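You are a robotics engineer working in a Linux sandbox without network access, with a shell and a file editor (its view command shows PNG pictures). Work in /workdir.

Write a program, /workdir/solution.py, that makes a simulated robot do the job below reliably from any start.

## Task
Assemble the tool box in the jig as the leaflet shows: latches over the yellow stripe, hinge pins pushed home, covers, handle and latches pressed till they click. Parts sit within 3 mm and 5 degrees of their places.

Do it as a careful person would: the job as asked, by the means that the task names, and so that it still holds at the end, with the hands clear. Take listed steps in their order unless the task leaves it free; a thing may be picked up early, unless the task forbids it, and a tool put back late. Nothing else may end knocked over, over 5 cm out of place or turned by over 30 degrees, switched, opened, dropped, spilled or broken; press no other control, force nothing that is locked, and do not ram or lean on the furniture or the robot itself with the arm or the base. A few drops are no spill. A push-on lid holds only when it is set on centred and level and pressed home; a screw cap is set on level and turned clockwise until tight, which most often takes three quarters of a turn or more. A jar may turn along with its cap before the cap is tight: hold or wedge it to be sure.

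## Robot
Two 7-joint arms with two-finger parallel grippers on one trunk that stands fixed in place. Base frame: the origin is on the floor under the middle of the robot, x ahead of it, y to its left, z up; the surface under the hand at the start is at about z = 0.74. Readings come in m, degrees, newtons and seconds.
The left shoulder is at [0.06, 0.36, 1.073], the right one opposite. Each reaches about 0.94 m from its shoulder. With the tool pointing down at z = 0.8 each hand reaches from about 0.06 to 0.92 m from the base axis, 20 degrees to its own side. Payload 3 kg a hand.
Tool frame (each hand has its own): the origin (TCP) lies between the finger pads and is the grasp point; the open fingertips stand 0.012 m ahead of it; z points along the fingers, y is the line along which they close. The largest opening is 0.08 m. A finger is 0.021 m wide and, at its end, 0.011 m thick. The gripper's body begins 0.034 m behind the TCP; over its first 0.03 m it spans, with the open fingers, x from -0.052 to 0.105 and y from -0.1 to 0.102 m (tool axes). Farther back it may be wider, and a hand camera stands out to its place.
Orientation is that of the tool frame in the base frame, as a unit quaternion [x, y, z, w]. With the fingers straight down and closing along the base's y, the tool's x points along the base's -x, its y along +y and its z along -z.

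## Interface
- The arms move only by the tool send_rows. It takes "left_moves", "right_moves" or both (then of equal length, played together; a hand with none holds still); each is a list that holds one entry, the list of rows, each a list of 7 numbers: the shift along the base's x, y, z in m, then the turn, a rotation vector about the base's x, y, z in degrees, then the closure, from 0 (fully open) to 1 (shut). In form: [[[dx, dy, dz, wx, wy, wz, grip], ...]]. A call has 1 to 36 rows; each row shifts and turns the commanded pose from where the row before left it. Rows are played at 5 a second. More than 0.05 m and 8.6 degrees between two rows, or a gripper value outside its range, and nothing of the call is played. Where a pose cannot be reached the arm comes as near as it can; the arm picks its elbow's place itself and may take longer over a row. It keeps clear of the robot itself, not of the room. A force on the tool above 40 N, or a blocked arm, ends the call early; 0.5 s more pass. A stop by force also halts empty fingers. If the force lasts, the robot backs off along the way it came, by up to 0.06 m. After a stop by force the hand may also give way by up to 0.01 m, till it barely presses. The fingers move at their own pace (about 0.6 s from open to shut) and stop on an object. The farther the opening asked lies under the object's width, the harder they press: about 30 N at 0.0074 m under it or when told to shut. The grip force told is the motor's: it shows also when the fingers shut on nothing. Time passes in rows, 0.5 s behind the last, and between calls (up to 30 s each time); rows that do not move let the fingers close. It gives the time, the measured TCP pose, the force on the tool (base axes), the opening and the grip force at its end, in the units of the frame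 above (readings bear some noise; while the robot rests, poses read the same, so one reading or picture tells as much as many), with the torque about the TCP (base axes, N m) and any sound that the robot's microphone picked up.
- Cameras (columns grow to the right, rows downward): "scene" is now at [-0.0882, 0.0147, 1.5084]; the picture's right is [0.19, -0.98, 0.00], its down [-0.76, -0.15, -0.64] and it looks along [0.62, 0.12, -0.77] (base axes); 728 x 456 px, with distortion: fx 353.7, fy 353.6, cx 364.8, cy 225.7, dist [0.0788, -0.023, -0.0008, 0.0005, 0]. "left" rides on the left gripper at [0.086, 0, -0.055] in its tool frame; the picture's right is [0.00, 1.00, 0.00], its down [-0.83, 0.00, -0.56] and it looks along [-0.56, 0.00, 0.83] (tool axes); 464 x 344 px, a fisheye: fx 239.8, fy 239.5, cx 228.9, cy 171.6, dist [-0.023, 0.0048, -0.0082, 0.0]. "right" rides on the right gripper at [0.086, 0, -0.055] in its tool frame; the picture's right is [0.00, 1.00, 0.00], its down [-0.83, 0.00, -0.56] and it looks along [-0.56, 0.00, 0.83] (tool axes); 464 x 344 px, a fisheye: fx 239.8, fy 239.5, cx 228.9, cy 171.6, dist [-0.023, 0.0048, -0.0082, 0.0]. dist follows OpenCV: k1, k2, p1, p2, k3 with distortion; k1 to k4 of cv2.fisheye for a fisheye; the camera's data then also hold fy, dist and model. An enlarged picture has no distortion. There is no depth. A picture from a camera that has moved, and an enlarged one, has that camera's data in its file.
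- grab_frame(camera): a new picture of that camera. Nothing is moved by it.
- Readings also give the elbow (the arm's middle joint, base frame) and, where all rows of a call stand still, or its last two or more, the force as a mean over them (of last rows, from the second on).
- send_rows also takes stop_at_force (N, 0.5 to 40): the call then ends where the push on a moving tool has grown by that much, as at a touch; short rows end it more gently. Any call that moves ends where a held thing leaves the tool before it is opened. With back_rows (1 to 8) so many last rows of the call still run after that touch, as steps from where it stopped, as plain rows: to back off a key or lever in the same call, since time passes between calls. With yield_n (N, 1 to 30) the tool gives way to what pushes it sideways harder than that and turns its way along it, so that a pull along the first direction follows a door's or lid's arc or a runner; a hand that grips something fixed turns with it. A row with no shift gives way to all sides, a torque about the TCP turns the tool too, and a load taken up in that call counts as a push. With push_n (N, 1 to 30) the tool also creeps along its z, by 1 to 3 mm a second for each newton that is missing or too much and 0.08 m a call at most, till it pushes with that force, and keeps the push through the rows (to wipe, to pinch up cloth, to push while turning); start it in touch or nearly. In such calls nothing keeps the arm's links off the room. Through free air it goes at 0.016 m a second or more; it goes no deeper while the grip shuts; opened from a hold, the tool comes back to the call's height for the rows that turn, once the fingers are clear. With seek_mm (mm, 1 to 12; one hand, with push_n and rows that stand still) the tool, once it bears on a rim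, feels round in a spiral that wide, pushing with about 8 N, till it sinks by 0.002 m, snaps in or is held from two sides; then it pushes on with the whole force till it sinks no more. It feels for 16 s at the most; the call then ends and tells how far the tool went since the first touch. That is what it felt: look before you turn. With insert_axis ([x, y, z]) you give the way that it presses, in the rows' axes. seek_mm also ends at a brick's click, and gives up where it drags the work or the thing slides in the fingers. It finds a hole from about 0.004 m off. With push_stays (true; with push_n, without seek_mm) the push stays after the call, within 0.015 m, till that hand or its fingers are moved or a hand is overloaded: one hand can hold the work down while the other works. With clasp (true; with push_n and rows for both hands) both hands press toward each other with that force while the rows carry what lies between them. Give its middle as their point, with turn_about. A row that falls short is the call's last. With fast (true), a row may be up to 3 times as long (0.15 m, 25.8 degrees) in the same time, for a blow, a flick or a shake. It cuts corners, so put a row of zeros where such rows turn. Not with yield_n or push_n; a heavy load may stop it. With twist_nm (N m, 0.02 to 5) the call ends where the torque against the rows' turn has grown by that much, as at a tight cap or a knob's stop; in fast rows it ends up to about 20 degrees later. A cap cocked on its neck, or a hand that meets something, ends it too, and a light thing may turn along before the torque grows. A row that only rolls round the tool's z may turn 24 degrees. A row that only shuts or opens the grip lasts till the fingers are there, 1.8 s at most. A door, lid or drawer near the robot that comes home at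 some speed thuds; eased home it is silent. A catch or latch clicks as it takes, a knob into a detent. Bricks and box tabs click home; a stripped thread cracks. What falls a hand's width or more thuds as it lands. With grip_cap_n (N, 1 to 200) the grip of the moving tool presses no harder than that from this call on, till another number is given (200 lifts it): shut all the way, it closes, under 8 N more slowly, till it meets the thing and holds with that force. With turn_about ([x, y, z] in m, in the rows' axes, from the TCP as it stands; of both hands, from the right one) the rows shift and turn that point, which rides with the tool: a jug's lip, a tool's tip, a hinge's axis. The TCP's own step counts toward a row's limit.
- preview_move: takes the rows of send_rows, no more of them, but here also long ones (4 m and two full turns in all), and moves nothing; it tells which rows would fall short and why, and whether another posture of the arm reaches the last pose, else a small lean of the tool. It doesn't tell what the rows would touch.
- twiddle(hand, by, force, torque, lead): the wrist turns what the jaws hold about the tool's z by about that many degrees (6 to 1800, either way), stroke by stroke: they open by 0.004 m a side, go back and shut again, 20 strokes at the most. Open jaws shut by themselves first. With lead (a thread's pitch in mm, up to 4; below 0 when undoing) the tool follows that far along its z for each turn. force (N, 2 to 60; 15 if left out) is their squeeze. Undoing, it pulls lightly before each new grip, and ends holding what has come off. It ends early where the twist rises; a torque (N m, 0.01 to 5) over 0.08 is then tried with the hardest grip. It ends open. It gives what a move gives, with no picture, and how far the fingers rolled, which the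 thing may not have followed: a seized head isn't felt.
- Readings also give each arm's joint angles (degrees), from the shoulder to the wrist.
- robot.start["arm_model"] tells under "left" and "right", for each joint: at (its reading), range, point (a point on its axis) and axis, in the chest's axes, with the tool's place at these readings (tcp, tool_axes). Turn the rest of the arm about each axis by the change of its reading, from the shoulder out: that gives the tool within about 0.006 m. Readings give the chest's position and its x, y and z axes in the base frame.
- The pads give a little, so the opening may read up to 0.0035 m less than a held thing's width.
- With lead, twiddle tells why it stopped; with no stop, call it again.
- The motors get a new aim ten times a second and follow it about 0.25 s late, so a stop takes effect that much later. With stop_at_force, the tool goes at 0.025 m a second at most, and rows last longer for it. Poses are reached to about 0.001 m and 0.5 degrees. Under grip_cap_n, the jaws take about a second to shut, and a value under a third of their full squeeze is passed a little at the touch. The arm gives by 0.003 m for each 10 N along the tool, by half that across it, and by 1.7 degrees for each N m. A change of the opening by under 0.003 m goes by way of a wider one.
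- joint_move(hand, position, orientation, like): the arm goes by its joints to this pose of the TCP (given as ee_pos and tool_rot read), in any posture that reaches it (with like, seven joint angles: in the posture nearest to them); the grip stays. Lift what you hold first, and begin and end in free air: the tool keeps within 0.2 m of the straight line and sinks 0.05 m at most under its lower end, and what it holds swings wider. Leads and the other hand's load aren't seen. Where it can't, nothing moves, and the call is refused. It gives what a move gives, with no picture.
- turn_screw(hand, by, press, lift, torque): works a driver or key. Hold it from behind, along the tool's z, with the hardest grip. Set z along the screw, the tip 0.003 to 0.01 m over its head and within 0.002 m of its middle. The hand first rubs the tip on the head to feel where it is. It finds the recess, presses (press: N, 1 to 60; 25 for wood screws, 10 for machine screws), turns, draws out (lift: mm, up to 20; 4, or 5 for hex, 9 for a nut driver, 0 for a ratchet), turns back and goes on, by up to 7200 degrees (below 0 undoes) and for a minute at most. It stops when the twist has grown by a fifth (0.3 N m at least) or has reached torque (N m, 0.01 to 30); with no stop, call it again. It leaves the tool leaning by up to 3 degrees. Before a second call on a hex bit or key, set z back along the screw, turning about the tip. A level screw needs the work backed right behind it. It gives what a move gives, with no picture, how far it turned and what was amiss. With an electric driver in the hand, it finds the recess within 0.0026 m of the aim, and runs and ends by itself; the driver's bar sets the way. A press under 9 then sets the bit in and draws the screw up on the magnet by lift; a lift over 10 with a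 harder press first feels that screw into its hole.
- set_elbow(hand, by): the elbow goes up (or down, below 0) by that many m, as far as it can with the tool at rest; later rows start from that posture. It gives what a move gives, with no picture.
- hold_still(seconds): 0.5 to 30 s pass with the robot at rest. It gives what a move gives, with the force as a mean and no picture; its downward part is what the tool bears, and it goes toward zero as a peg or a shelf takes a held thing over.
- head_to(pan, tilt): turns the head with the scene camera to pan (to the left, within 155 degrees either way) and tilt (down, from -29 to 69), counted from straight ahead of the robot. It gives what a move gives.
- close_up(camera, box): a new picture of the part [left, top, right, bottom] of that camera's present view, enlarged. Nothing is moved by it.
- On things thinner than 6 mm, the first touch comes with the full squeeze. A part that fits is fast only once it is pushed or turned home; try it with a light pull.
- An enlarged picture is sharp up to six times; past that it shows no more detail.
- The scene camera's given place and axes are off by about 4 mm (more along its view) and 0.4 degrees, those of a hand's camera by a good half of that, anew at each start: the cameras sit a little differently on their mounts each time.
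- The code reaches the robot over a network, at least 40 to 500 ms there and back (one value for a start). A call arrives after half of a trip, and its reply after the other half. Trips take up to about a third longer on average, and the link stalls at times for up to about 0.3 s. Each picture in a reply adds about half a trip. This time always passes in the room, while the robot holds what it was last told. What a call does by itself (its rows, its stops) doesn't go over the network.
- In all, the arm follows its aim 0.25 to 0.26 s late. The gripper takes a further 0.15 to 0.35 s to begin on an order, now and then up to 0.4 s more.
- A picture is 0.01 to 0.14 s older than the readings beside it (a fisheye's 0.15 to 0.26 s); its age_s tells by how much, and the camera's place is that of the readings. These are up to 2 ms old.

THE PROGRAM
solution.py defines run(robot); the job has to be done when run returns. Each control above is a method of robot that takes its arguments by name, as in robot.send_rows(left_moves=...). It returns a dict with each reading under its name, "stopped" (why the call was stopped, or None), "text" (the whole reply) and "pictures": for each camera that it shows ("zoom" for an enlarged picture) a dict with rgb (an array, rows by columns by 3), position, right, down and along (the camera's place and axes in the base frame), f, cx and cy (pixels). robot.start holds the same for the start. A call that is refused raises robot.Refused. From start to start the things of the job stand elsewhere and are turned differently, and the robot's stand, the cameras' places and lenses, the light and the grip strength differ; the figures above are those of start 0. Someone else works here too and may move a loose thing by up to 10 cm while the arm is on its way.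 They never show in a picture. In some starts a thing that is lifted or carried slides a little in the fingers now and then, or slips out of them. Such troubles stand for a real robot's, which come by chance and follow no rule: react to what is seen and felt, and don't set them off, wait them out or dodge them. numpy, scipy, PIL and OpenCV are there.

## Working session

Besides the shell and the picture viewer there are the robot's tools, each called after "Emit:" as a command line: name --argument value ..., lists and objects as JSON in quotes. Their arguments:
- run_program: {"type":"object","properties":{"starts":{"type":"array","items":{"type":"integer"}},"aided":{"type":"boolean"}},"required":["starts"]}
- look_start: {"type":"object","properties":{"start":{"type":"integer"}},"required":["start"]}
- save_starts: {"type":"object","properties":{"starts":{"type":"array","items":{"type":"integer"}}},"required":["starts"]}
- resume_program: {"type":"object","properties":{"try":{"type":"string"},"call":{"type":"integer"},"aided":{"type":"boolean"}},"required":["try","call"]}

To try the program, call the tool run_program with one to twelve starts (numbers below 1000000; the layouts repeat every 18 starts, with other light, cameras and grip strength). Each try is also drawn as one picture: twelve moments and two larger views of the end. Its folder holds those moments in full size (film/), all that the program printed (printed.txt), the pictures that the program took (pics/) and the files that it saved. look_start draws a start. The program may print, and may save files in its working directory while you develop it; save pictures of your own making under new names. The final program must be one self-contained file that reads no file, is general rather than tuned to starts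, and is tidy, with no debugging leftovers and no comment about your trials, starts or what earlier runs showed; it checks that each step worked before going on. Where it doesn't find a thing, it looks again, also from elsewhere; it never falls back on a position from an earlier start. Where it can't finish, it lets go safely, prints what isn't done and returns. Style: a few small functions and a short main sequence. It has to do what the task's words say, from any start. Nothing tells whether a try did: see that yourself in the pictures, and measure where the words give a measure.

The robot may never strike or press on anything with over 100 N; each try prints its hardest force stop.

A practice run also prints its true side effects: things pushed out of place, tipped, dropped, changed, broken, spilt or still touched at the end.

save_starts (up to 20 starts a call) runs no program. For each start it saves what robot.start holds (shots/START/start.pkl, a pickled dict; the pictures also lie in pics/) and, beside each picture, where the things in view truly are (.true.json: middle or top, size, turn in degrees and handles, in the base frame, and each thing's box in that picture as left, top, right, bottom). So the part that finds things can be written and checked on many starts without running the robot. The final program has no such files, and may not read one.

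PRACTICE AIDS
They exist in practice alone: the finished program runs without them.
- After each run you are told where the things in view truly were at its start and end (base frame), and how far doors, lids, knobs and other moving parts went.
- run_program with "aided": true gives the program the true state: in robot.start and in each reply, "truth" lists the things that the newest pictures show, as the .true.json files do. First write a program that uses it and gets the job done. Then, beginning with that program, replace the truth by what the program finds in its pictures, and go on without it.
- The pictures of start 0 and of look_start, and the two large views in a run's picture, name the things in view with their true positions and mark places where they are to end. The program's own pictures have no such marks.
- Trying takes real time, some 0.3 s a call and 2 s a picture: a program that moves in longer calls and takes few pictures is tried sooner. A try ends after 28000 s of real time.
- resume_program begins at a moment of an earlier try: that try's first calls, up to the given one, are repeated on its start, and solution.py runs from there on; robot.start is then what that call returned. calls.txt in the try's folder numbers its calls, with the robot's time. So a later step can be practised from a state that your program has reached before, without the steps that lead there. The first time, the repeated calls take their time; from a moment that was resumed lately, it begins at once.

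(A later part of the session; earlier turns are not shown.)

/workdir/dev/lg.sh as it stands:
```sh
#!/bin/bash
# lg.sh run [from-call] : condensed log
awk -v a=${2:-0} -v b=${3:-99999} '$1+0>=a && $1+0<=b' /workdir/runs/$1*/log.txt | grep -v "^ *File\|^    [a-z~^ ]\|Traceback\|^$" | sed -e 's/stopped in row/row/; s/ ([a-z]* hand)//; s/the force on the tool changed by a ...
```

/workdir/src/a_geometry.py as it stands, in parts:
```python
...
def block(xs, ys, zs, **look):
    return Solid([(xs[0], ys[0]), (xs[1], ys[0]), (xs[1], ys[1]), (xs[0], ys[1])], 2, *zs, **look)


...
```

```bash
cd /workdir
W=210 bash dev/lg.sh 019_start6 | grep -v "=== assemble\|   closed\| fit " | cut -c1-230 | head -120
```

```text
 49 67.3 calibrated [([1.12, 1.89, 2.27, 0.05, -0.03, -0.16], np.float64(1.0024)), ([0.13, 1.91, 1.76, 0.28, -0.2, 0.14], np.float64(1.0009))] [665.02, -50.13, 751.97, 0.02, 0.01, -90.03]
 49 67.3 search LATCH@[569 -20 747] 
 49 67.3 study [579.6 -22.9 760] 148.30471250798547 300
 61 112.3 study [566.4 -17.7 773.1] 61.609425015970956 208.30471250798547
 73 127.5 examined latch [65, 69, 73] [566.4 -17.7 773.1] (array([562.5, -21.1, 757.2]), [-0.16, 0.93, -0.32], -110) real 59
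 73 127.5 set_aside LATCH@[562 -21 757]
 77 165.1 pick LATCH@[561 -21 757] Hold(left c1.9 w40 at [560 -22 766] spin 154 lean [5 -10] post [37 40 0 109 -23 26 -146])
 80 176.0 closed 39.5 of 40 F [-0.4 -0.8 -0.1]
 81 177.3 set_down Hold(left c0.3 w40 at [443 -255 755] spin -120 lean [-10 6] post [56 54 0 84 17 37 -77])
 86 186.2 ! left row 8: TOUCH [] at [441.2 -257.8 758.2] F [-1.3, 0.8, 0.6] w 39.5
 86 186.2 let go [232.1 -238.2 -9.7 80.6 46.3 47] F [-1.3 0.8 0.6]
 92 197.3 pick BODY@[709 268 785] Hold(left c0.7 w2 at [643 284 800] spin -104 lean [0 0] post [7 31 0 118 0 30 -96])
 95 204.7 closed 3.0 of 2.5 F [-1 0 0.3]
 96 206.1 insert Hold(left c0.0 w2 at [602 -50 812] spin -90 lean [0 -0] post [37 42 0 95 0 41 -52]) JIG@[665 -50 761] [0 0 0 0 0 0]
103 216.8 let go [0.3 0.2 0.8 0.1 -0.1 -0] F [-1.3 1.4 4.2]
109 226.7 unlike left [1 -3 0 119 0 64 -29] [9 -3 -8 118 0 64 -29]
116 239.4 pick DIVIDER@[488 137 772] Hold(right c0.1 w3 at [488 137 795] spin 0 lean [0 0] post [49 40 0 101 0 37 49])
119 245.9 closed 1.9 of 3 F [-0.6 0.6 0.1]
120 247.2 insert Hold(right c0.0 w3 at [665 -7 807] spin 0 lean [0 -0] post [30 46 0 89 0 44 30]) BODY@[669 -50 796] [-43 0 4 0 0 0]
127 260.8 let go [-43.4 0.4 4.7 0.1 0.1 0] F [-2 -1.4 5.6]
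135 270.9 pick DIVIDER@[473 93 772] Hold(right c0.2 w3 at [476 93 797] spin 0 lean [0 12] post [45 38 0 104 12 46 36])
138 276.5 closed 2.0 of 3 F [0 0.2 -0.5]
139 277.8 insert Hold(right c0.2 w3 at [667 -93 809] spin 0 lean [0 12] post [22 45 0 88 5 57 19]) BODY@[669 -50 796] [43 0 4 0 0 0]
147 289.5 ! right row 5: TOUCH [] at [668 -92 873.1] F [-0.1, 0.3, 0.1] w 2.2
151 294.7 ! right row 5: TOUCH [] at [669.2 -92.8 872.9] F [-1.2, -0.4, 2.0] w 2.2
155 299.9 ! right row 4: TOUCH [] at [671.7 -93.2 873.4] F [0.0, 0.2, 1.7] w 2.2
159 305.3 ! right row 5: TOUCH [] at [674.4 -90.9 872.8] F [-1.2, -0.6, 2.7] w 2.2
164 311.9 ! right row 5: TOUCH [] at [677.7 -92.9 872.1] F [-0.7, -0.2, 2.6] w 2.2
168 317.0 ! right row 5: TOUCH [] at [677 -92.1 871.3] F [0.4, 0.5, 0.8] w 2.2
172 322.4 ! right row 5: TOUCH [] at [680.2 -94.6 871.7] F [-0.4, -0.4, 1.0] w 2.2
176 328.1 ! right row 5: TOUCH [] at [681.5 -89.5 871.8] F [-1.0, -0.6, 2.3] w 2.2
180 333.5 ! right row 5: TOUCH [] at [683.9 -93 872.3] F [-0.5, 0.0, 2.7] w 2.2
184 338.7 ! right row 4: TOUCH [] at [680 -92.4 872] F [0.4, 0.3, 1.3] w 2.2
185 339.9 TROUBLE the divider does not go in
186 341.2 set_down Hold(right c0.4 w3 at [647 -321 800] spin 90 lean [-20 -0] post [7 33 0 114 -32 39 -56])
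191 352.9 let go [281.4 -17.5 -4.6 -6.2 -6.3 90] F [-0.6 0.7 -0.7]
201 361.9 search DIVIDER@[647 -327 776] 
201 361.9 study [661.9 -335.8 760] 163.70437657040998 300
213 380.9 study [648.4 -305.7 773.5] 92.40875314081993 223.70437657040998
225 398.2 examined divider [217, 221, 225] [648.4 -305.7 773.5] (array([646.9, -297.7, 768]), [-0.0, -0.0, -1.0], -180) real 38
229 435.8 pick DIVIDER@[648 -297 768] Hold(right c0.4 w3 at [648 -294 793] spin 90 lean [-12 -0] post [7 33 0 115 -21 34 -64])
232 441.6 closed 2.0 of 3 F [0.4 -0.1 0.9]
233 442.9 insert Hold(right c0.2 w3 at [668 -93 809] spin 0 lean [0 12] post [22 45 0 88 5 57 19]) BODY@[670 -50 796] [43 0 4 0 0 0]
240 456.6 let go [42.6 1.3 4.5 -0.2 0.1 179.9] F [-0.8 -1.6 5.2]
248 467.1 pick yellow@[450 220 769] Hold(right c1.5 w2 at [451 223 795] spin 76 lean [-12 3] post [57 54 0 74 -4 62 -16])
251 472.6 closed 1.5 of 2.5 F [-0.6 0.1 0.9]
252 473.9 insert Hold(right c0.3 w2 at [695 37 811] spin 179 lean [-0 -12] post [32 50 0 84 -11 35 -138]) BODY@[670 -50 796] [-87 31 4 0 0 0]
259 488.3 let go [-87.8 31.4 4.2 -0 0.2 179.8] F [0.1 -1.7 5.1]
271 507.6 pick yellow@[487 455 769] Hold(left c2.4 w2 at [487 457 795] spin 96 lean [-12 -1] post [-12 17 0 145 33 22 52])
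274 513.2 closed 1.6 of 2.5 F [0.1 0 0.3]
275 514.6 insert Hold(left c0.2 w2 at [637 37 811] spin 0 lean [0 12] post [27 44 0 89 6 56 23]) BODY@[669 -50 796] [-87 -31 4 0 0 0]
284 530.3 let go [-87.3 -30.2 4.3 -0.4 -0.3 0.1] F [-0.6 0.6 6]
296 548.7 pick red@[548 238 769] Hold(right c1.8 w2 at [546 237 795] spin 0 lean [0 -12] post [52 57 0 73 -13 42 61])
299 554.3 closed 1.6 of 2.5 F [0.8 -0.6 0]
300 555.6 insert Hold(right c1.6 w2 at [699 -137 811] spin 179 lean [0 12] post [18 47 0 83 4 59 -164]) BODY@[670 -50 796] [87 31 4 0 0 0]
308 573.8 ! right row 19: TOUCH [] at [700 -136 812.8] F [0.4, -0.1, 0.8] w 1.6
308 573.8 let go [85.7 32.3 6.3 0.6 -0 -0.1] F [0.4 -0.1 0.8]
319 590.8 pick red@[454 353 769] Hold(left c1.0 w2 at [457 353 795] spin 11 lean [-2 12] post [0 14 0 147 4 29 7])
322 596.1 closed 1.4 of 2.5 F [0 -0.2 -0.5]
323 597.5 insert Hold(left c0.5 w2 at [632 -136 811] spin 179 lean [-0 -12] post [41 52 0 80 -12 39 -128]) BODY@[670 -49 796] [87 -31 4 0 0 0]
330 612.5 let go [87.2 -29.9 4.2 0.5 -0.1 -0.4] F [-0.2 0 4.1]
334 617.3 set_aside HANDLE@[780 -255 764]
342 634.2 pick HANDLE@[781 -255 765] Hold(right c7.2 w21 at [777 -258 793] spin 35 lean [14 -20] post [9 46 0 97 36 17 -59])
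344 640.4 ! right row 3: TOUCH [] at [777.1 -258.7 797.4] F [-0.4, -1.5, 0.9] w 33.1
344 640.4 TROUBLE the fingers met something beside the handle
353 648.5 search HANDLE@[781 -255 765] 
353 648.5 study [759.3 -287.6 760] 160.60330864465476 300
365 666.5 study [780.2 -255.6 769.3] 86.20661728930949 220.60330864465476
377 683.9 examined handle [369, 373, 377] [780.2 -255.6 769.3] (array([779.5, -254.9, 764.5]), [0.0, -0.0, 1.0], 36) real 0
377 683.9 set_aside HANDLE@[779 -255 765]
381 696.1 pick HANDLE@[780 -254 765] Hold(right c6.3 w21 at [776 -257 793] spin 37 lean [14 -19] post [9 46 0 97 37 18 -62])
384 703.7 closed 21.1 of 21.2 F [-0.9 0.3 4]
385 705.0 set_down Hold(right c1.8 w21 at [475 244 793] spin 119 lean [21 12] post [52 50 0 85 36 39 -94])
390 715.3 ! right row 9: TOUCH [] at [475.2 244.7 796.4] F [-0.5, 0.1, -0.8] w 21.0
390 715.3 let go [-298.9 -192.4 -11.2 0.3 0.3 -149.9] F [-0.5 0.1 -0.8]
396 725.8 pick LID@[762 -486 756] Hold(right c0.2 w2 at [700 -463 765] spin 69 lean [-0 0] post [-9 43 0 102 0 34 -78])
399 733.4 closed 2.7 of 2.5 F [-0.8 0.4 0.6]
400 734.7 insert Hold(right c0.0 w2 at [602 -49 841] spin 89 lean [0 0] post [29 31 0 110 0 38 -60]) BODY@[670 -50 796] [0 0 64 0 0 0]
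407 747.7 ! right row 8: TOUCH [] at [601.8 -48.6 846.4] F [-0.8, 0.7, -0.1] w 2.7
407 747.7 let go [-0.8 0.9 66.3 -0.2 -0.3 -0.2] F [-0.8 0.7 -0.1]
418 767.8 pick PIN@[475 -12 766] Hold(left c5.3 w11 at [447 -13 769] spin -1 lean [10 -12] post [44 30 0 126 -37 25 77])
420 775.6 ! left row 8: TOUCH [] at [447.3 -12.7 771] F [-0.7, 0.0, 1.7] w 23.1
421 777.0 closed 9.5 of 11 F [-0.7 0.4 -0.1]
422 779.7 insert Hold(left c2.9 w11 at [740 95 836] spin -90 lean [-12 0] post [19 46 0 84 15 45 -81]) BODY@[670 -50 796] [-125 74 81 0 0 0]
429 794.4 let go [-130.7 75.8 80.8 0.1 0 -0.1] F [0.3 -0.4 -0.7]
431 797.3 push_home PIN@[741 66 833] [741 75 833 0 0 -90] 20
446 820.5 pick PIN@[475 32 766] Hold(right c1.7 w11 at [447 33 769] spin 2 lean [-20 -12] post [49 34 0 117 -35 40 76])
449 827.8 closed 9.3 of 11 F [-0.8 -0.2 0.2]
450 830.5 insert Hold(right c2.6 w11 at [739 -195 836] spin 89 lean [12 -0] post [11 42 0 92 17 43 -90]) BODY@[670 -50 796] [125 74 81 0 0 180]
458 846.0 let go [130.8 74.7 80.8 -0.3 0.2 179.7] F [0.7 0.2 0.2]
460 848.7 push_home PIN@[740 -167 833] [739 -175 833 0 -0 90] 20
472 866.8 pick HOLDER@[488 -327 747] Hold(right c2.3 w22 at [491 -327 759] spin 0 lean [-0 12] post [4 24 0 139 1 27 2])
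475 874.1 closed 20.8 of 22 F [0 -0.6 1.1]
476 875.5 insert Hold(right c4.6 w22 at [664 51 851] spin 179 lean [-0 -12] post [35 42 0 91 -11 36 -135]) LID@[668 -50 832] [-101 0 9 0 0 0]
483 888.8 let go [-101.2 0.8 81 -0.1 0 -0.3] F [-1 0.1 0.6]
485 891.5 push_home HOLDER@[666 51 840] [666 51 826 0 0 -90] 20
490 899.2 ! right row 9: TOUCH [] at [664.6 52.7 853.9] F [0.2, -0.2, 0.8] w 0.3
499 915.1 unlike left [11 4 0 111 -11 54 -71] [2 4 9 111 -11 54 -71]
502 919.9 pick HOLDER@[553 -252 747] Hold(left c4.1 w22 at [548 -250 760] spin 157 lean [-9 -22] post [51 59 0 78 -29 23 -125])
505 927.9 closed 21.2 of 22 F [-0.9 0 0.1]
506 929.2 insert Hold(left c5.8 w22 at [660 -150 853] spin 179 lean [-0 -24] post [41 50 0 78 -28 35 -117]) LID@[668 -50 832] [101 0 9 0 0 0]
513 939.4 let go [100.4 -0.1 81.2 -0 0.3 -180] F [0.3 0.8 0]
515 942.1 push_home HOLDER@[665 -151 840] [665 -150 825 0 0 -90] 20
520 949.9 ! left row 9: TOUCH [] at [660.8 -151.6 855.1] F [-0.1, 0.2, 1.4] w 0.1
531 965.9 pick COVER@[520 -387 750] Hold(right c0.7 w12 at [523 -387 763] spin -1 lean [0 12] post [-3 26 0 134 0 31 -1])
534 972.2 closed 11.0 of 11.6 F [-0.1 -0.1 1.5]
535 973.5 insert Hold(right c0.3 w12 at [663 51 867] spin 179 lean [-0 -12] post [35 41 0 91 -11 38 -136]) LID@[668 -49 832] [-101 0 27 0 0 0]
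542 985.7 ! right ['heard: snap'] at [663.4 51.1 866.9] F [0.5, -2.5, 4.0] w 11.0
542 985.7 let go [-101.2 0.7 90.5 -0.6 0 179.9] F [0.5 -2.5 4]
550 996.9 pick COVER@[545 -520 750] Hold(right c1.1 w12 at [547 -518 763] spin 51 lean [-9 8] post [-17 30 0 128 -24 28 -46])
553 1003.3 closed 10.7 of 11.6 F [0.3 -0.4 -0.1]
554 1004.6 insert Hold(right c0.3 w12 at [668 -150 867] spin 0 lean [0 12] post [18 36 0 94 4 60 15]) LID@[668 -50 832] [101 0 27 0 0 0]
561 1016.1 ! right ['heard: snap'] at [668.2 -149.3 865.9] F [-1.0, -2.1, 6.8] w 10.7
561 1016.1 let go [99.3 0.3 91 -0.2 -0.1 -0.1] F [-1 -2.1 6.8]
569 1028.1 pick HANDLE@[472 250 765] Hold(right c0.3 w21 at [474 248 786] spin 119 lean [10 6] post [54 52 0 82 16 41 -78])
572 1033.9 closed 21.3 of 21.2 F [-0.2 0 0.5]
573 1035.3 insert Hold(right c0.2 w21 at [666 -52 872] spin 89 lean [12 -0] post [25 34 0 100 16 40 -77]) LID@[668 -49 832] [0 0 10 0 0 0]
580 1047.1 ! right ['heard: snap'] at [665.8 -51 877.6] F [-2.8, -0.7, 5.4] w 21.2
580 1047.1 let go [-1.1 1.1 75.1 -0 0.2 -179.9] F [-2.8 -0.7 5.4]
592 1066.5 pick LATCH@[442 -257 747] Hold(left c0.3 w40 at [443 -255 755] spin -117 lean [-11 6] post [56 54 0 84 18 36 -74])
```

View /workdir/runs/019_start6/film.png

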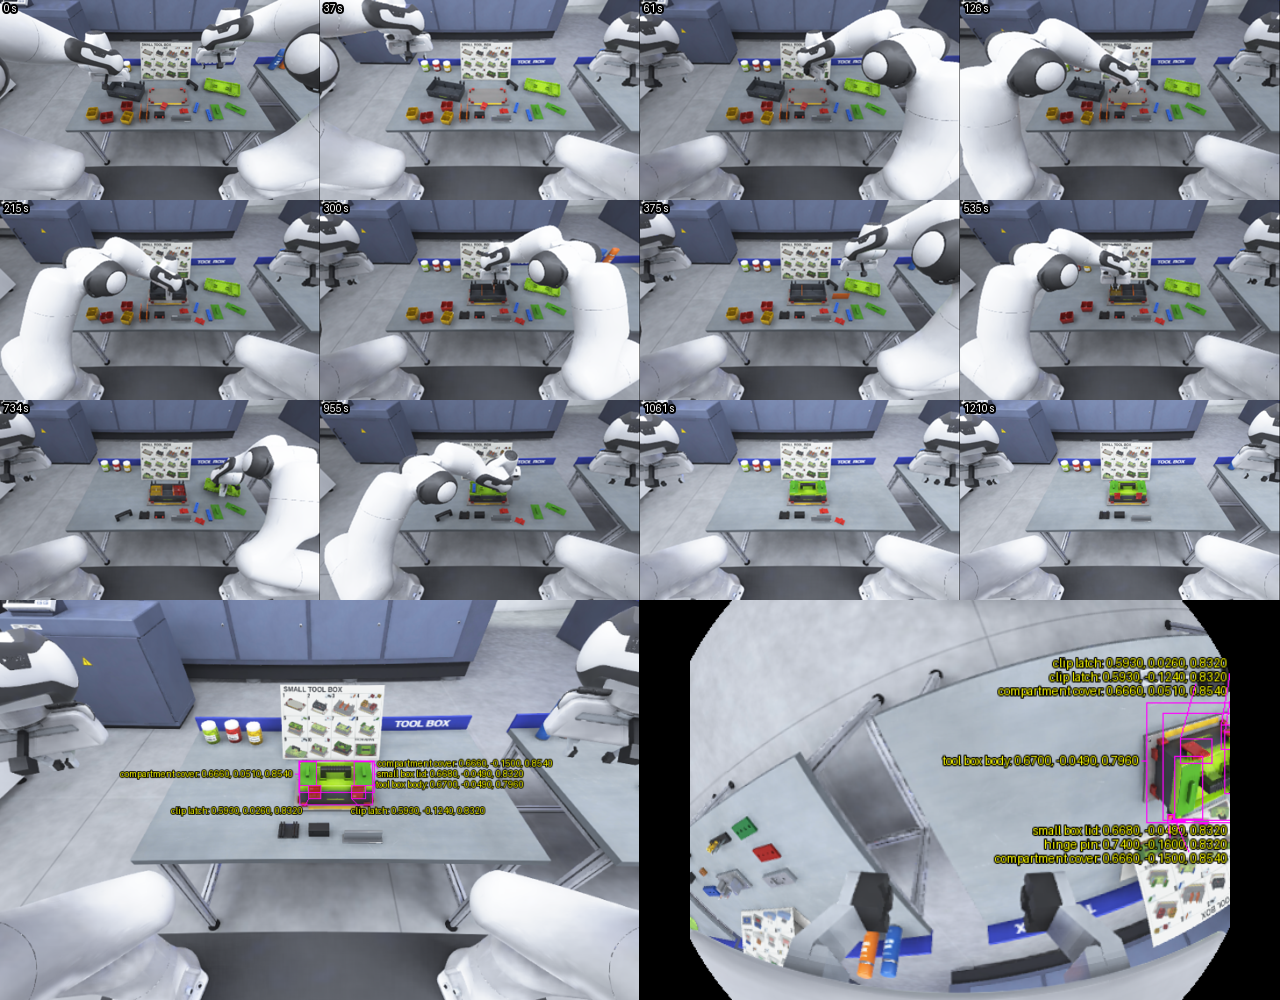

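```bash
cd /workdir && ls && wc -l src/*
```

```text
dev
pics
runs
shots
solution.py
src
start0
tr.py
  189 src/a_geometry.py
   75 src/b_models.py
  183 src/c_fit.py
  192 src/d_motion.py
  218 src/e_find.py
  111 src/f_kinds.py
  289 src/g_bench.py
  173 src/h_plan.py
  273 src/i_work.py
   63 src/j_main.py
 1766 total
```

```bash
cd /workdir && cat src/a_geometry.py src/b_models.py src/c_fit.py
```

```text
"""Assembles the small tool box in its jig. Lengths are in mm and angles in degrees throughout.

Every part has a measured model. The head camera finds the parts by colour and outline; the hand
cameras then fit the models' edges, on the table, between the fingers and at their place in the box.
"""
from collections import namedtuple
from contextlib import suppress
from copy import copy
from functools import cached_property, lru_cache
from itertools import product

import cv2
import numpy as np
from scipy.optimize import least_squares
from scipy.spatial.transform import Rotation

# ---------------------------------------------------------------- poses (4 x 4 matrices)

X, Y, Z = np.eye(3)


def shift(x=0.0, y=0.0, z=0.0):
    pose = np.eye(4)
    pose[:3, 3] = x, y, z
    return pose


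def turn(x=0.0, y=0.0, z=0.0):
    pose = np.eye(4)
    pose[:3, :3] = cv2.Rodrigues(np.radians([float(x), float(y), float(z)]))[0]
    return pose


def nudge(six):
    return shift(*six[:3]) @ turn(*six[3:])


def six_of(pose):
    return np.r_[pose[:3, 3], Rotation.from_matrix(pose[:3, :3]).as_rotvec(degrees=True)]


def inv(pose):
    return np.linalg.inv(pose)


def place_of(pose, points):
    return np.asarray(points, float) @ pose[:3, :3].T + pose[:3, 3]


def unit(v):
    return v / (np.linalg.norm(v, axis=-1, keepdims=True) + 1e-12)


def apart(pose, other, point=(0, 0, 0)):
    """The distance between two poses at this point, and the angle between them."""
    return (np.linalg.norm(place_of(pose, point) - place_of(other, point)),
            np.linalg.norm(six_of(inv(pose) @ other)[3:]))


def yaw_of(pose):
    return np.degrees(np.arctan2(pose[1, 0], pose[0, 0]))


def wrap(angle):
    return (angle + 180) % 360 - 180


# ---------------------------------------------------------------- models


class Solid:
    """A convex outline in two axes, drawn out along the third from low to high."""

    def __init__(self, outline, axis, low, high, bevel=0.4, smooth=False, marked=True):
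        outline = np.array(outline, float)
        order = np.argsort([k for k in range(3) if k != axis] + [axis])
        n = len(outline)
        self.corners = np.vstack([np.c_[outline, [end] * n] for end in sorted((low, high))])[:, order]
        along = np.roll(outline, -1, 0) - outline
        out = unit(np.c_[along[:, 1], -along[:, 0]])
        out *= np.sign(np.sum(out * (outline - outline.mean(0)), 1))[:, None]
        self.normals = np.vstack([np.c_[out, [0] * n], [[0, 0, -1], [0, 0, 1]]])[:, order]
        self.offsets = (self.normals @ self.corners.T).max(1)
        self.edges = []
        for i in range(n if marked else 0):
            j = (i + 1) % n
            self.edges += [(i, j, i, n, bevel, False), (n + i, n + j, i, n + 1, bevel, False),
                           (j, n + j, i, j, 0 if smooth else bevel, smooth)]


def block(xs, ys, zs, **look):
    return Solid([(xs[0], ys[0]), (xs[1], ys[0]), (xs[1], ys[1]), (xs[0], ys[1])], 2, *zs, **look)


def rod(axis, centre, radius, low, high, **look):
    angles = np.arange(16) * np.pi / 8
    outline = np.array(centre) + radius * np.c_[np.cos(angles), np.sin(angles)]
    return Solid(outline, axis, low, high, smooth=True, **look)


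def both(half):
    return -half, half


def tray(half_x, half_y, zs, wall, taper=0.0, rim=1.0, foot=1.0):
    """A floor and four walls that lean out by the taper. Only the walls' long edges are marked."""
    def profile(half, s):
        return [(s * (half - inset), z) for inset, z in
                ((taper, zs[0]), (taper + wall, zs[0]), (wall, zs[1]), (0, zs[1]))]
    solids = [block(both(half_x - taper - wall), both(half_y - taper - wall), (zs[0], zs[0] + wall), marked=False)]
    for s, (axis, length, half) in product((-1, 1), ((0, half_x, half_y), (1, half_y, half_x))):
        solids.append(Solid(profile(half, s), axis, *both(length - wall - taper), bevel=rim))
        solids[-1].edges = [(*edge[:4], foot if k == 3 else rim, False) for k, edge in enumerate(solids[-1].edges[2::3]) if k]
    for s, t in product((-1, 1), repeat=2):
        x, y = half_x - wall - taper, half_y - wall - taper
        solids.append(Solid(np.array([(x - 1, y + wall), (x + wall, y - 1), (x, y - 1), (x - 1, y)]) * (s, t), 2, *zs,
                            marked=False))
    return solids


class Model:
    """Convex solids, with points along their edges for fitting and over their faces for clearance."""

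    def __init__(self, solids, colour=None, step=3.0, least=1):
        self.solids, self.colour = solids, colour
        self.corners = np.vstack([s.corners for s in solids])
        self.middle = (self.corners.min(0) + self.corners.max(0)) / 2
        self.radius = np.linalg.norm(self.corners - self.middle, axis=1).max()
        self.half = np.ptp(self.corners, axis=0) / 2
        self.normals = np.vstack([s.normals for s in solids])
        self.offsets = np.concatenate([s.offsets for s in solids])
        self.firsts = np.cumsum([0] + [len(s.offsets) for s in solids[:-1]])
        marks = []
        for s in solids:
            for a, b, f, g, bevel, smooth in s.edges:
                along = s.corners[b] - s.corners[a]
                count = max(least, int(np.linalg.norm(along) / step + 0.37))
                marks += [np.r_[s.corners[a] + along * (k + 0.5) / count, unit(along), s.normals[f], s.normals[g],
                                bevel, smooth] for k in range(count)]
        self.marks = np.array(marks).reshape(-1, 14)
        self.points = np.vstack([self.corners, self.marks[:, :3]])
        self.free = (self.gaps(self.marks[:, :3]) < 0.05).sum(1) < 2

    def gaps(self, points):
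        """How far each point lies outside each solid."""
        return np.maximum.reduceat(points @ self.normals.T - self.offsets, self.firsts, axis=1)

    def crossed(self, starts, ends):
        """Which of these straight lines pass through a solid."""
        above = starts @ self.normals.T - self.offsets
        rate = (ends - starts) @ self.normals.T
        at = -above / np.where(np.abs(rate) < 1e-9, 1e-9, rate)
        enter = np.maximum.reduceat(np.where(rate <= -1e-9, at, 0.0), self.firsts, axis=1)
        leave = np.minimum.reduceat(np.where(rate > -1e-9, at, 1.0), self.firsts, axis=1)
        return (np.maximum(enter, 0) < np.minimum(leave, 1)).any(1)

    def edge_points(self, eye, chosen):
        """Where the chosen marks on the bevelled edges appear from the eye, and their outward directions."""
        point, along, first, second = (self.marks[chosen, k:k + 3] for k in (0, 3, 6, 9))
        bevel, sight = self.marks[chosen, 12:13], unit(eye - point)
        out = unit(np.cross(along, sight))
        out *= np.where(np.sum(out * (first + second), 1) < 0, -1, 1)[:, None]
        facing = np.c_[np.sum(first * sight, 1), np.sum(second * sight, 1)] > 0
        outline = facing[:, 0] ^ facing[:, 1]
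        axis = point - bevel * (first + second) / (1 + np.sum(first * second, 1))[:, None]
        return axis + bevel * np.where(outline[:, None], out, unit(first + second)), out, facing.sum(1)

    def seen_from(self, eye):
        """The marks in sight, and for each whether it is a crease (0), an inner (1) or an outer outline (2)."""
        chosen = np.flatnonzero(self.free)
        _, out, faces = self.edge_points(eye, chosen)
        keep = (faces == 1) | ((faces == 2) & (self.marks[chosen, 13] == 0))
        chosen, out, faces = chosen[keep], out[keep], faces[keep]
        beside = self.marks[chosen, :3] + 0.3 * out * (faces == 1)[:, None]
        near = beside + 0.5 * unit(eye - beside)
        keep = ~self.crossed(near, eye)
        backed = self.crossed(near + 0.7 * out, near + 0.7 * out + 3 * (near - eye))
        return chosen[keep], np.where(faces == 2, 0, np.where(backed, 1, 2))[keep]


def clearance(model, pose, others, most=15.0):
    """The least gap between the model and the others, up to most."""
    for other, at in others:
        relative = inv(at) @ pose
        if np.linalg.norm(place_of(relative, model.middle) - other.middle) < model.radius + other.radius + most:
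            for solid, points in ((other, place_of(relative, model.points)), (model, place_of(inv(relative), other.points))):
                near = (np.abs(points - solid.middle) < solid.half + most).all(1)
                most = solid.gaps(points[near]).min(initial=most)
    return most


# A part's frame: x to the box's right, y to its back (the hinge), z up, the origin under its middle.
SIDES = (-1, 1)
CORNERS = list(product(SIDES, SIDES))
TABLE_Z = 740.0


def jig_blocks():
    def profile(inner, s):
        return np.array([(inner, 0), (inner + 10, 0), (inner + 10, 18), (inner + 5, 18), (inner, 13)]) * (s, 1)
    return [solid for s, t in CORNERS for solid in (Solid(profile(130.8, s), 1, t * 36, t * 58),
                                                    Solid(profile(65.85, t), 0, s * 103, s * 125))]


def body_solids():
    solids = tray(130, 65, (0, 68), 2.5, 1) + [block(both(126), both(61), (0, 4), marked=False)]
    for s in SIDES:
        solids += [block((s * x, s * (x + 10)), (65.5, 82.6), (58.5, 89)) for x in (87, 115)]
        solids += [block((s * 57, s * 93), (-65, -74.5), (49, 53), bevel=0.8)]
        solids += [block((s * 43 + k * 1.8, s * 43 + k * 4.9), (t * 62.5, t * 57.3), (4, 45)) for k, t in CORNERS]
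    return solids


def lid_solids():
    solids = tray(130, 65, (4, 32), 2.5) + [block(both(127), both(62), (0, 7.5), marked=False)]
    for s in SIDES:
        solids += [block((s * 71, s * 73.6), both(62.5), (7, 32), bevel=0.8),
                   block((s * 99, s * 113.7), (65, 82.2), (7.5, 24.5)), rod(0, (-72.8, 22.3), 2.9, s * 54.5, s * 96)]
        solids += [block((s * x, s * (x + 3.7)), (-65, -77.5), (13.5, 26.7)) for x in (50.8, 96)]
    for s, t in CORNERS:
        solids += [rod(2, (s * 100.8, t * 36.3), 2.7, 7, 17, bevel=0),
                   block((s * 45.3 + t * 10.45, s * 45.3 + t * 13), both(14.2), (7, 19.5), bevel=0.8),
                   block((s * 34.85, s * 55.75), (t * 11.5, t * 14.2), (7, 19.5), bevel=0.8)]
    return solids


@lru_cache(maxsize=None)
def hand_model(opening, whole=True):
    finger = [[(0, 12), (11, 12), (12.5, -6), (0, -6)], [(6, -6), (12.5, -6), (26, -34), (26, -40), (6, -40)]]
    palm = [(-20, -34), (20, -34), (32, -75), (32, -125), (-32, -125), (-32, -75)]
    camera = [(98, -46), (114, -69), (90, -86), (28, -110), (28, -92), (74, -62)]
    back = [(-20, -40), (-52, -40), (-64, -54), (-64, -90), (-20, -90)]
    solids = [Solid((np.array(part) + (opening / 2, 0)) * (s, 1), 0, -10.5, 10.5) for s in SIDES for part in finger]
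    solids += [Solid(palm, 1, -103, 103)]
    solids += [Solid(camera, 1, -18, 18), Solid(back, 1, -22, 22), rod(2, (0, 0), 55, -290, -125)] * whole
    return Model(solids, step=5)


JIG = Model(jig_blocks(), "red")
PLATE = Model([block(both(154.3), both(87.5), (-12, 0))], step=6)
STRIPE = Model([block(both(100), (-87, -72), (-1, 0.2))], "yellow")
BODY = Model(body_solids(), "dark", 4)
LID = Model(lid_solids(), "lime")
DIVIDER = Model([block(both(1.5), both(61.3), (0, 56), bevel=0.2)], "orange", 6, 7)
CUPS = {colour: Model(tray(38.2, 30.2, (0, 50.4), 2, 3) + [
    Solid([(-25, 2), (25, 2), (28, 50.4), (11.5, 58.3), (-11.5, 58.3), (-28, 50.4)], 0, -1.25, 1.25)], colour)
    for colour in ("yellow", "red")}
HOLDER = Model([block(both(11), both(46), (0, 14), bevel=0.1)], "blue")
COVER = Model([block(both(29.5), both(64.5), (5, 7.8), bevel=1), block(both(25), both(60), (0, 5)),
               block(both(5.8), both(25.5), (7.8, 21), bevel=1.2)], "green")
HANDLE = Model([block(both(54.5), both(10.6), (34.6, 49), bevel=2.5)]
               + [block((s * 35, s * 55), both(11), (0, 34.6), bevel=1.2) for s in SIDES], "dark")
# The pin's origin is under its head and its shaft runs along x; the latch's is the top of its front face.
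PIN = Model([rod(0, (0, 0), 5.5, -12, 0, bevel=1), rod(0, (0, 0), 2.1, 0, 40, bevel=1)], "red", 2)
PIN_HEAD = Model(PIN.solids[:1], "red", 2)
LATCH = Model([block(both(20), ys, zs, bevel=0.6) for ys, zs in (
    ((0, 3.7), (-59.8, 0)), ((3.7, 13.6), (-21.5, -17)), ((10.2, 13.6), (-29.7, -21.5)))], "red", 2)
PIN_BLOCK = Model([block(both(35), both(16), (0, 37))], "dark")
PIN_HEADS = Model([rod(1, (s * 22, 25.8), 5.5, -31, -19, bevel=1) for s in SIDES], "red", 2)
RACK = Model([block(both(31), both(30), (0, 4))]
             + [block((s * 22 + t * 1.8, s * 22 + t * 6), both(30), (4, 18)) for s, t in CORNERS], "dark")
RAIL = Model([block(both(64.6), both(17), (0, 5), bevel=0.6), block(both(62.5), both(2.5), (5, 45), bevel=0.6)], "grey")
LEAFLET = Model([Solid([(0, 0), (148.5, 257), (152, 255), (4, 0)], 0, -210, 210)], "pale", 12)
FINISHED_BOX = Model([block(both(139), (-82, 83), (0, 100)), block(both(55), both(11), (100, 122))], step=6)


# ---------------------------------------------------------------- fitting models to pictures

HUES = {"red": (2, 10), "orange": (20, 9), "yellow": (48, 19), "lime": (79, 11), "green": (100, 11), "blue": (221, 20)}


def ramp(values, none, full):
    return np.clip((values - none) / (full - none), 0, 1)


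class View:
    """An enlarged picture with its camera's pose; for a hand's camera also the tool's pose and the opening."""

    def __init__(self, picture, pose, tool=None, opening=None, zoom=1.0):
        self.pose, self.tool, self.opening = pose, tool, opening
        self.f, self.centre = zoom * picture["f"], np.array([picture["cx"], picture["cy"]])
        self.rgb = cv2.GaussianBlur(np.asarray(picture["rgb"], np.float32), (0, 0), 0.6)
        self.size = np.array(self.rgb.shape[1::-1])
        self.maps = {}

    def shrunk(self, by):
        small = copy(self)
        small.size, small.f, small.centre, small.maps = self.size // by, self.f / by, (self.centre + 0.5) / by - 0.5, {}
        small.rgb = cv2.resize(self.rgb, small.size, interpolation=cv2.INTER_AREA)
        return small

    def pixels(self, points):
        local = place_of(inv(self.pose), points)
        return self.centre + self.f * local[..., :2] / np.maximum(local[..., 2:], 1.0)

    def ground(self, pixel, z):
        """The point at height z that is seen at this pixel."""
        ray = self.pose[:3, :3] @ np.r_[(np.asarray(pixel) - self.centre) / self.f, 1]
        return self.pose[:3, 3] + ray * (z - self.pose[2, 3]) / min(ray[2], -1e-3)

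    def likeness(self, colour):
        """For each pixel, how much it looks like that colour, from 0 to 1."""
        if colour not in self.maps:
            hue, saturation, value = cv2.split(cv2.cvtColor(self.rgb / 255, cv2.COLOR_RGB2HSV))
            plain = ramp(saturation, 0.5, 0.35)
            table = np.percentile(value, 70)
            if colour == "dark":
                like = plain * ramp(value, 0.7 * table, 0.5 * table)
            elif colour == "pale":
                like = plain * ramp(value, 0.75 * table + 0.25, 0.5 * table + 0.5)
            elif colour == "grey":
                around = cv2.medianBlur(np.uint8(255 * value), 71) / 255
                like = ramp(np.abs(value - around) / table, 0.03, 0.1) * ramp(value, 0.3 * table, 0.5 * table)
            else:
                middle, spread = HUES[colour]
                like = ramp(np.abs(wrap(hue - middle)), 1.5 * spread, 0.5 * spread)
                like *= ramp(saturation, 0.2, 0.45) * ramp(value, 0.08, 0.18)
            self.maps[colour] = like.astype(np.float32)
        return self.maps[colour]


def hand_in(view):
    """The fingers that hide a part of a hand camera's view."""
    return [] if view.tool is None else [(hand_model(round(view.opening), False), view.tool)]


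def sample(image, pixels):
    pixels = pixels.astype(np.float32)
    return cv2.remap(image, pixels[..., 0], pixels[..., 1], cv2.INTER_LINEAR, borderMode=cv2.BORDER_REPLICATE)


class Edges:
    """A model's edges as they should appear in a view, and the picture's contrast across each of them."""

    def __init__(self, view, model, pose, others, reach):
        eye = place_of(inv(pose), view.pose[:3, 3])
        chosen, kind = model.seen_from(eye)
        local, out, _ = model.edge_points(eye, chosen)
        points = place_of(pose, local)
        pixels = view.pixels(points)
        along = view.pixels(place_of(pose, local + model.marks[chosen, 3:6])) - pixels
        outward = view.pixels(place_of(pose, local + out)) - pixels
        keep = ((pixels > 3) & (pixels < view.size - 4)).all(1)
        keep &= np.linalg.norm(along, axis=1) > 0.25 * np.linalg.norm(outward, axis=1)
        for other, at in others:
            back = inv(at) @ pose
            sight, aside = unit(eye - model.middle), place_of(inv(back), other.middle) - model.middle
            for side in (-1, 1) if np.linalg.norm(np.cross(sight, aside)) < model.radius + other.radius else ():
                near = place_of(back, local + side * out + 2.5 * unit(eye - local))
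                keep &= ~other.crossed(near, place_of(back, eye))
        self.view, self.chosen, self.kind = view, chosen[keep], kind[keep]
        self.points, self.pixels, along = points[keep], pixels[keep], unit(along[keep])
        self.normals = np.c_[along[:, 1], -along[:, 0]]
        self.normals *= np.sign(np.sum(self.normals * outward[keep], 1))[:, None]
        self.weights = np.array([0.15, 0.3, 1.0])[self.kind]
        self.scale = view.f / np.linalg.norm(eye - model.middle)
        self.half = int(np.clip(reach * self.scale, 5, 90))
        self.contrast = self.read_contrast(model.colour, along) if keep.any() else np.zeros((0, 2 * self.half + 1))

    def read_contrast(self, colour, along):
        steps = np.arange(-self.half - 3, self.half + 4)[None, :, None]
        lines = self.pixels[:, None] + steps * self.normals[:, None]
        rgb = np.mean([sample(self.view.rgb, lines + k * along[:, None]) for k in (-1.5, 0, 1.5)], 0)
        jump = np.linalg.norm(rgb[:, 4:-2] - rgb[:, 2:-4], axis=2) / np.sqrt(rgb[:, 3:-3].mean(2) / 128 + 0.1)
        contrast = jump / (jump + 30)
        if colour:
            like = sample(self.view.likeness(colour), lines)
            drop = np.clip(2 * (like[:, :-6] - like[:, 6:]), -0.5, 1)
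            contrast *= np.where(self.kind[:, None] == 2, 0.45 + 0.55 * drop, 1)
        return contrast

    def slopes(self, frame):
        """How many pixels each edge moves for a unit nudge of the model in this frame."""
        moves = [frame @ nudge(0.1 * axis) @ inv(frame) for axis in np.eye(6)]
        return np.stack([self.moved(place_of(move, self.points)) / 0.1 for move in moves], 1)

    def moved(self, points):
        return np.sum((self.view.pixels(points) - self.pixels) * self.normals, 1)

    def peaks(self, blur):
        """For each edge the offset of the contrast peak nearest to it, and that peak's height."""
        c, offsets = self.contrast, np.arange(1 - self.half, self.half)
        tops = np.where((c[:, 1:-1] >= c[:, :-2]) & (c[:, 1:-1] > c[:, 2:]), c[:, 1:-1], 0)
        best = np.argmax(tops ** 2 * np.exp(-0.5 * (offsets / blur) ** 2), 1)
        left, top, right = (c[np.arange(len(c)), best + k] for k in range(3))
        fine = np.clip(0.5 * (left - right) / np.minimum(left - 2 * top + right, -1e-6), -0.5, 0.5)
        return offsets[best] + fine, tops[np.arange(len(c)), best]

    def trust(self, blur):
        """The peaks' offsets, and their weights for a least-squares step."""
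        offsets, heights = self.peaks(blur)
        return offsets, self.weights * np.clip(heights / 0.3, 0, 1) ** 2 / (1 + (2 * offsets / blur) ** 2) ** 2

    def matched(self):
        offsets, heights = self.peaks(2.0)
        return (np.abs(offsets) < max(1.3, 0.5 * self.scale)) & (heights > 0.14)


def best_nudge(edge_sets, frame, spread):
    """Searches the nudges within the spread for the one that lays the edges on most contrast."""
    rng = np.random.default_rng(0)
    slopes = [e.slopes(frame) for e in edge_sets]
    tries = rng.normal(size=(2500, 6)) * spread
    for narrow in (0.3, 0.15, 0.07, 0.03):
        score = -0.002 * np.sum((tries / spread) ** 2, 1)
        for e, slope in zip(edge_sets, slopes):
            blur = max(0.8, 0.5 * narrow * np.median(np.linalg.norm(slope * spread, axis=1)))
            soft = cv2.dilate(e.contrast, np.ones((1, 2 * int(blur) + 1), np.uint8))
            soft = cv2.GaussianBlur(soft, (0, 1), blur)
            columns = np.clip(np.rint(slope @ tries.T).astype(int) + e.half, 0, 2 * e.half)
            score += e.weights @ np.take_along_axis(soft, columns, 1) / e.weights.sum()
        best = tries[np.argsort(-score)[:20]]
        tries = np.vstack([best, np.repeat(best, 40, 0) + rng.normal(size=(800, 6)) * spread * narrow])
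    return best[0]


Fit = namedtuple("Fit", "pose outline inner")


def fit(model, pose, views, spread, others=(), frame=None):
    """Fits a model that lies within about the spread (along and about the frame's axes) of this pose.

    Gives the pose, and the shares of the outline and of the inner edges that the pictures show there."""
    spread = np.maximum(spread, 1e-3)
    frame = pose @ shift(*model.middle) if frame is None else frame
    total, reach = np.zeros(6), 2.5 * (spread[:3].max() + np.radians(spread[3:].max()) * model.radius)

    def edges_at(reach):
        at = frame @ nudge(total) @ inv(frame) @ pose
        found = [Edges(v, model, at, [*others, *hand_in(v)], reach) for v in views]
        return at, [e for e in found if len(e.kind) >= 6]

    for narrow in (1.0, 0.35):
        at, edge_sets = edges_at(reach * narrow)
        if edge_sets and reach * narrow > 1.5:
            total += best_nudge(edge_sets, frame @ shift(*total[:3]), spread * narrow)
    for blur in (3.0, 2.0, 1.5, 1.5):
        at, edge_sets = edges_at(2.0)
        normal, pull = np.diag(spread ** -2.0), -total / spread ** 2
        for e in edge_sets:
            slope, (offsets, weights) = e.slopes(frame @ shift(*total[:3])), e.trust(blur * max(1, e.scale / 4))
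            weights = weights / max(1, (e.scale / 3) ** 2)
            normal, pull = normal + slope.T @ (slope * weights[:, None]), pull + slope.T @ (offsets * weights)
        total += np.linalg.solve(normal, pull)
    at, edge_sets = edges_at(2.0)
    return Fit(at, *(np.concatenate([e.matched()[(e.kind == 2) == outer] for e in edge_sets] + [np.zeros(4)]).mean()
                     for outer in (True, False)))
```

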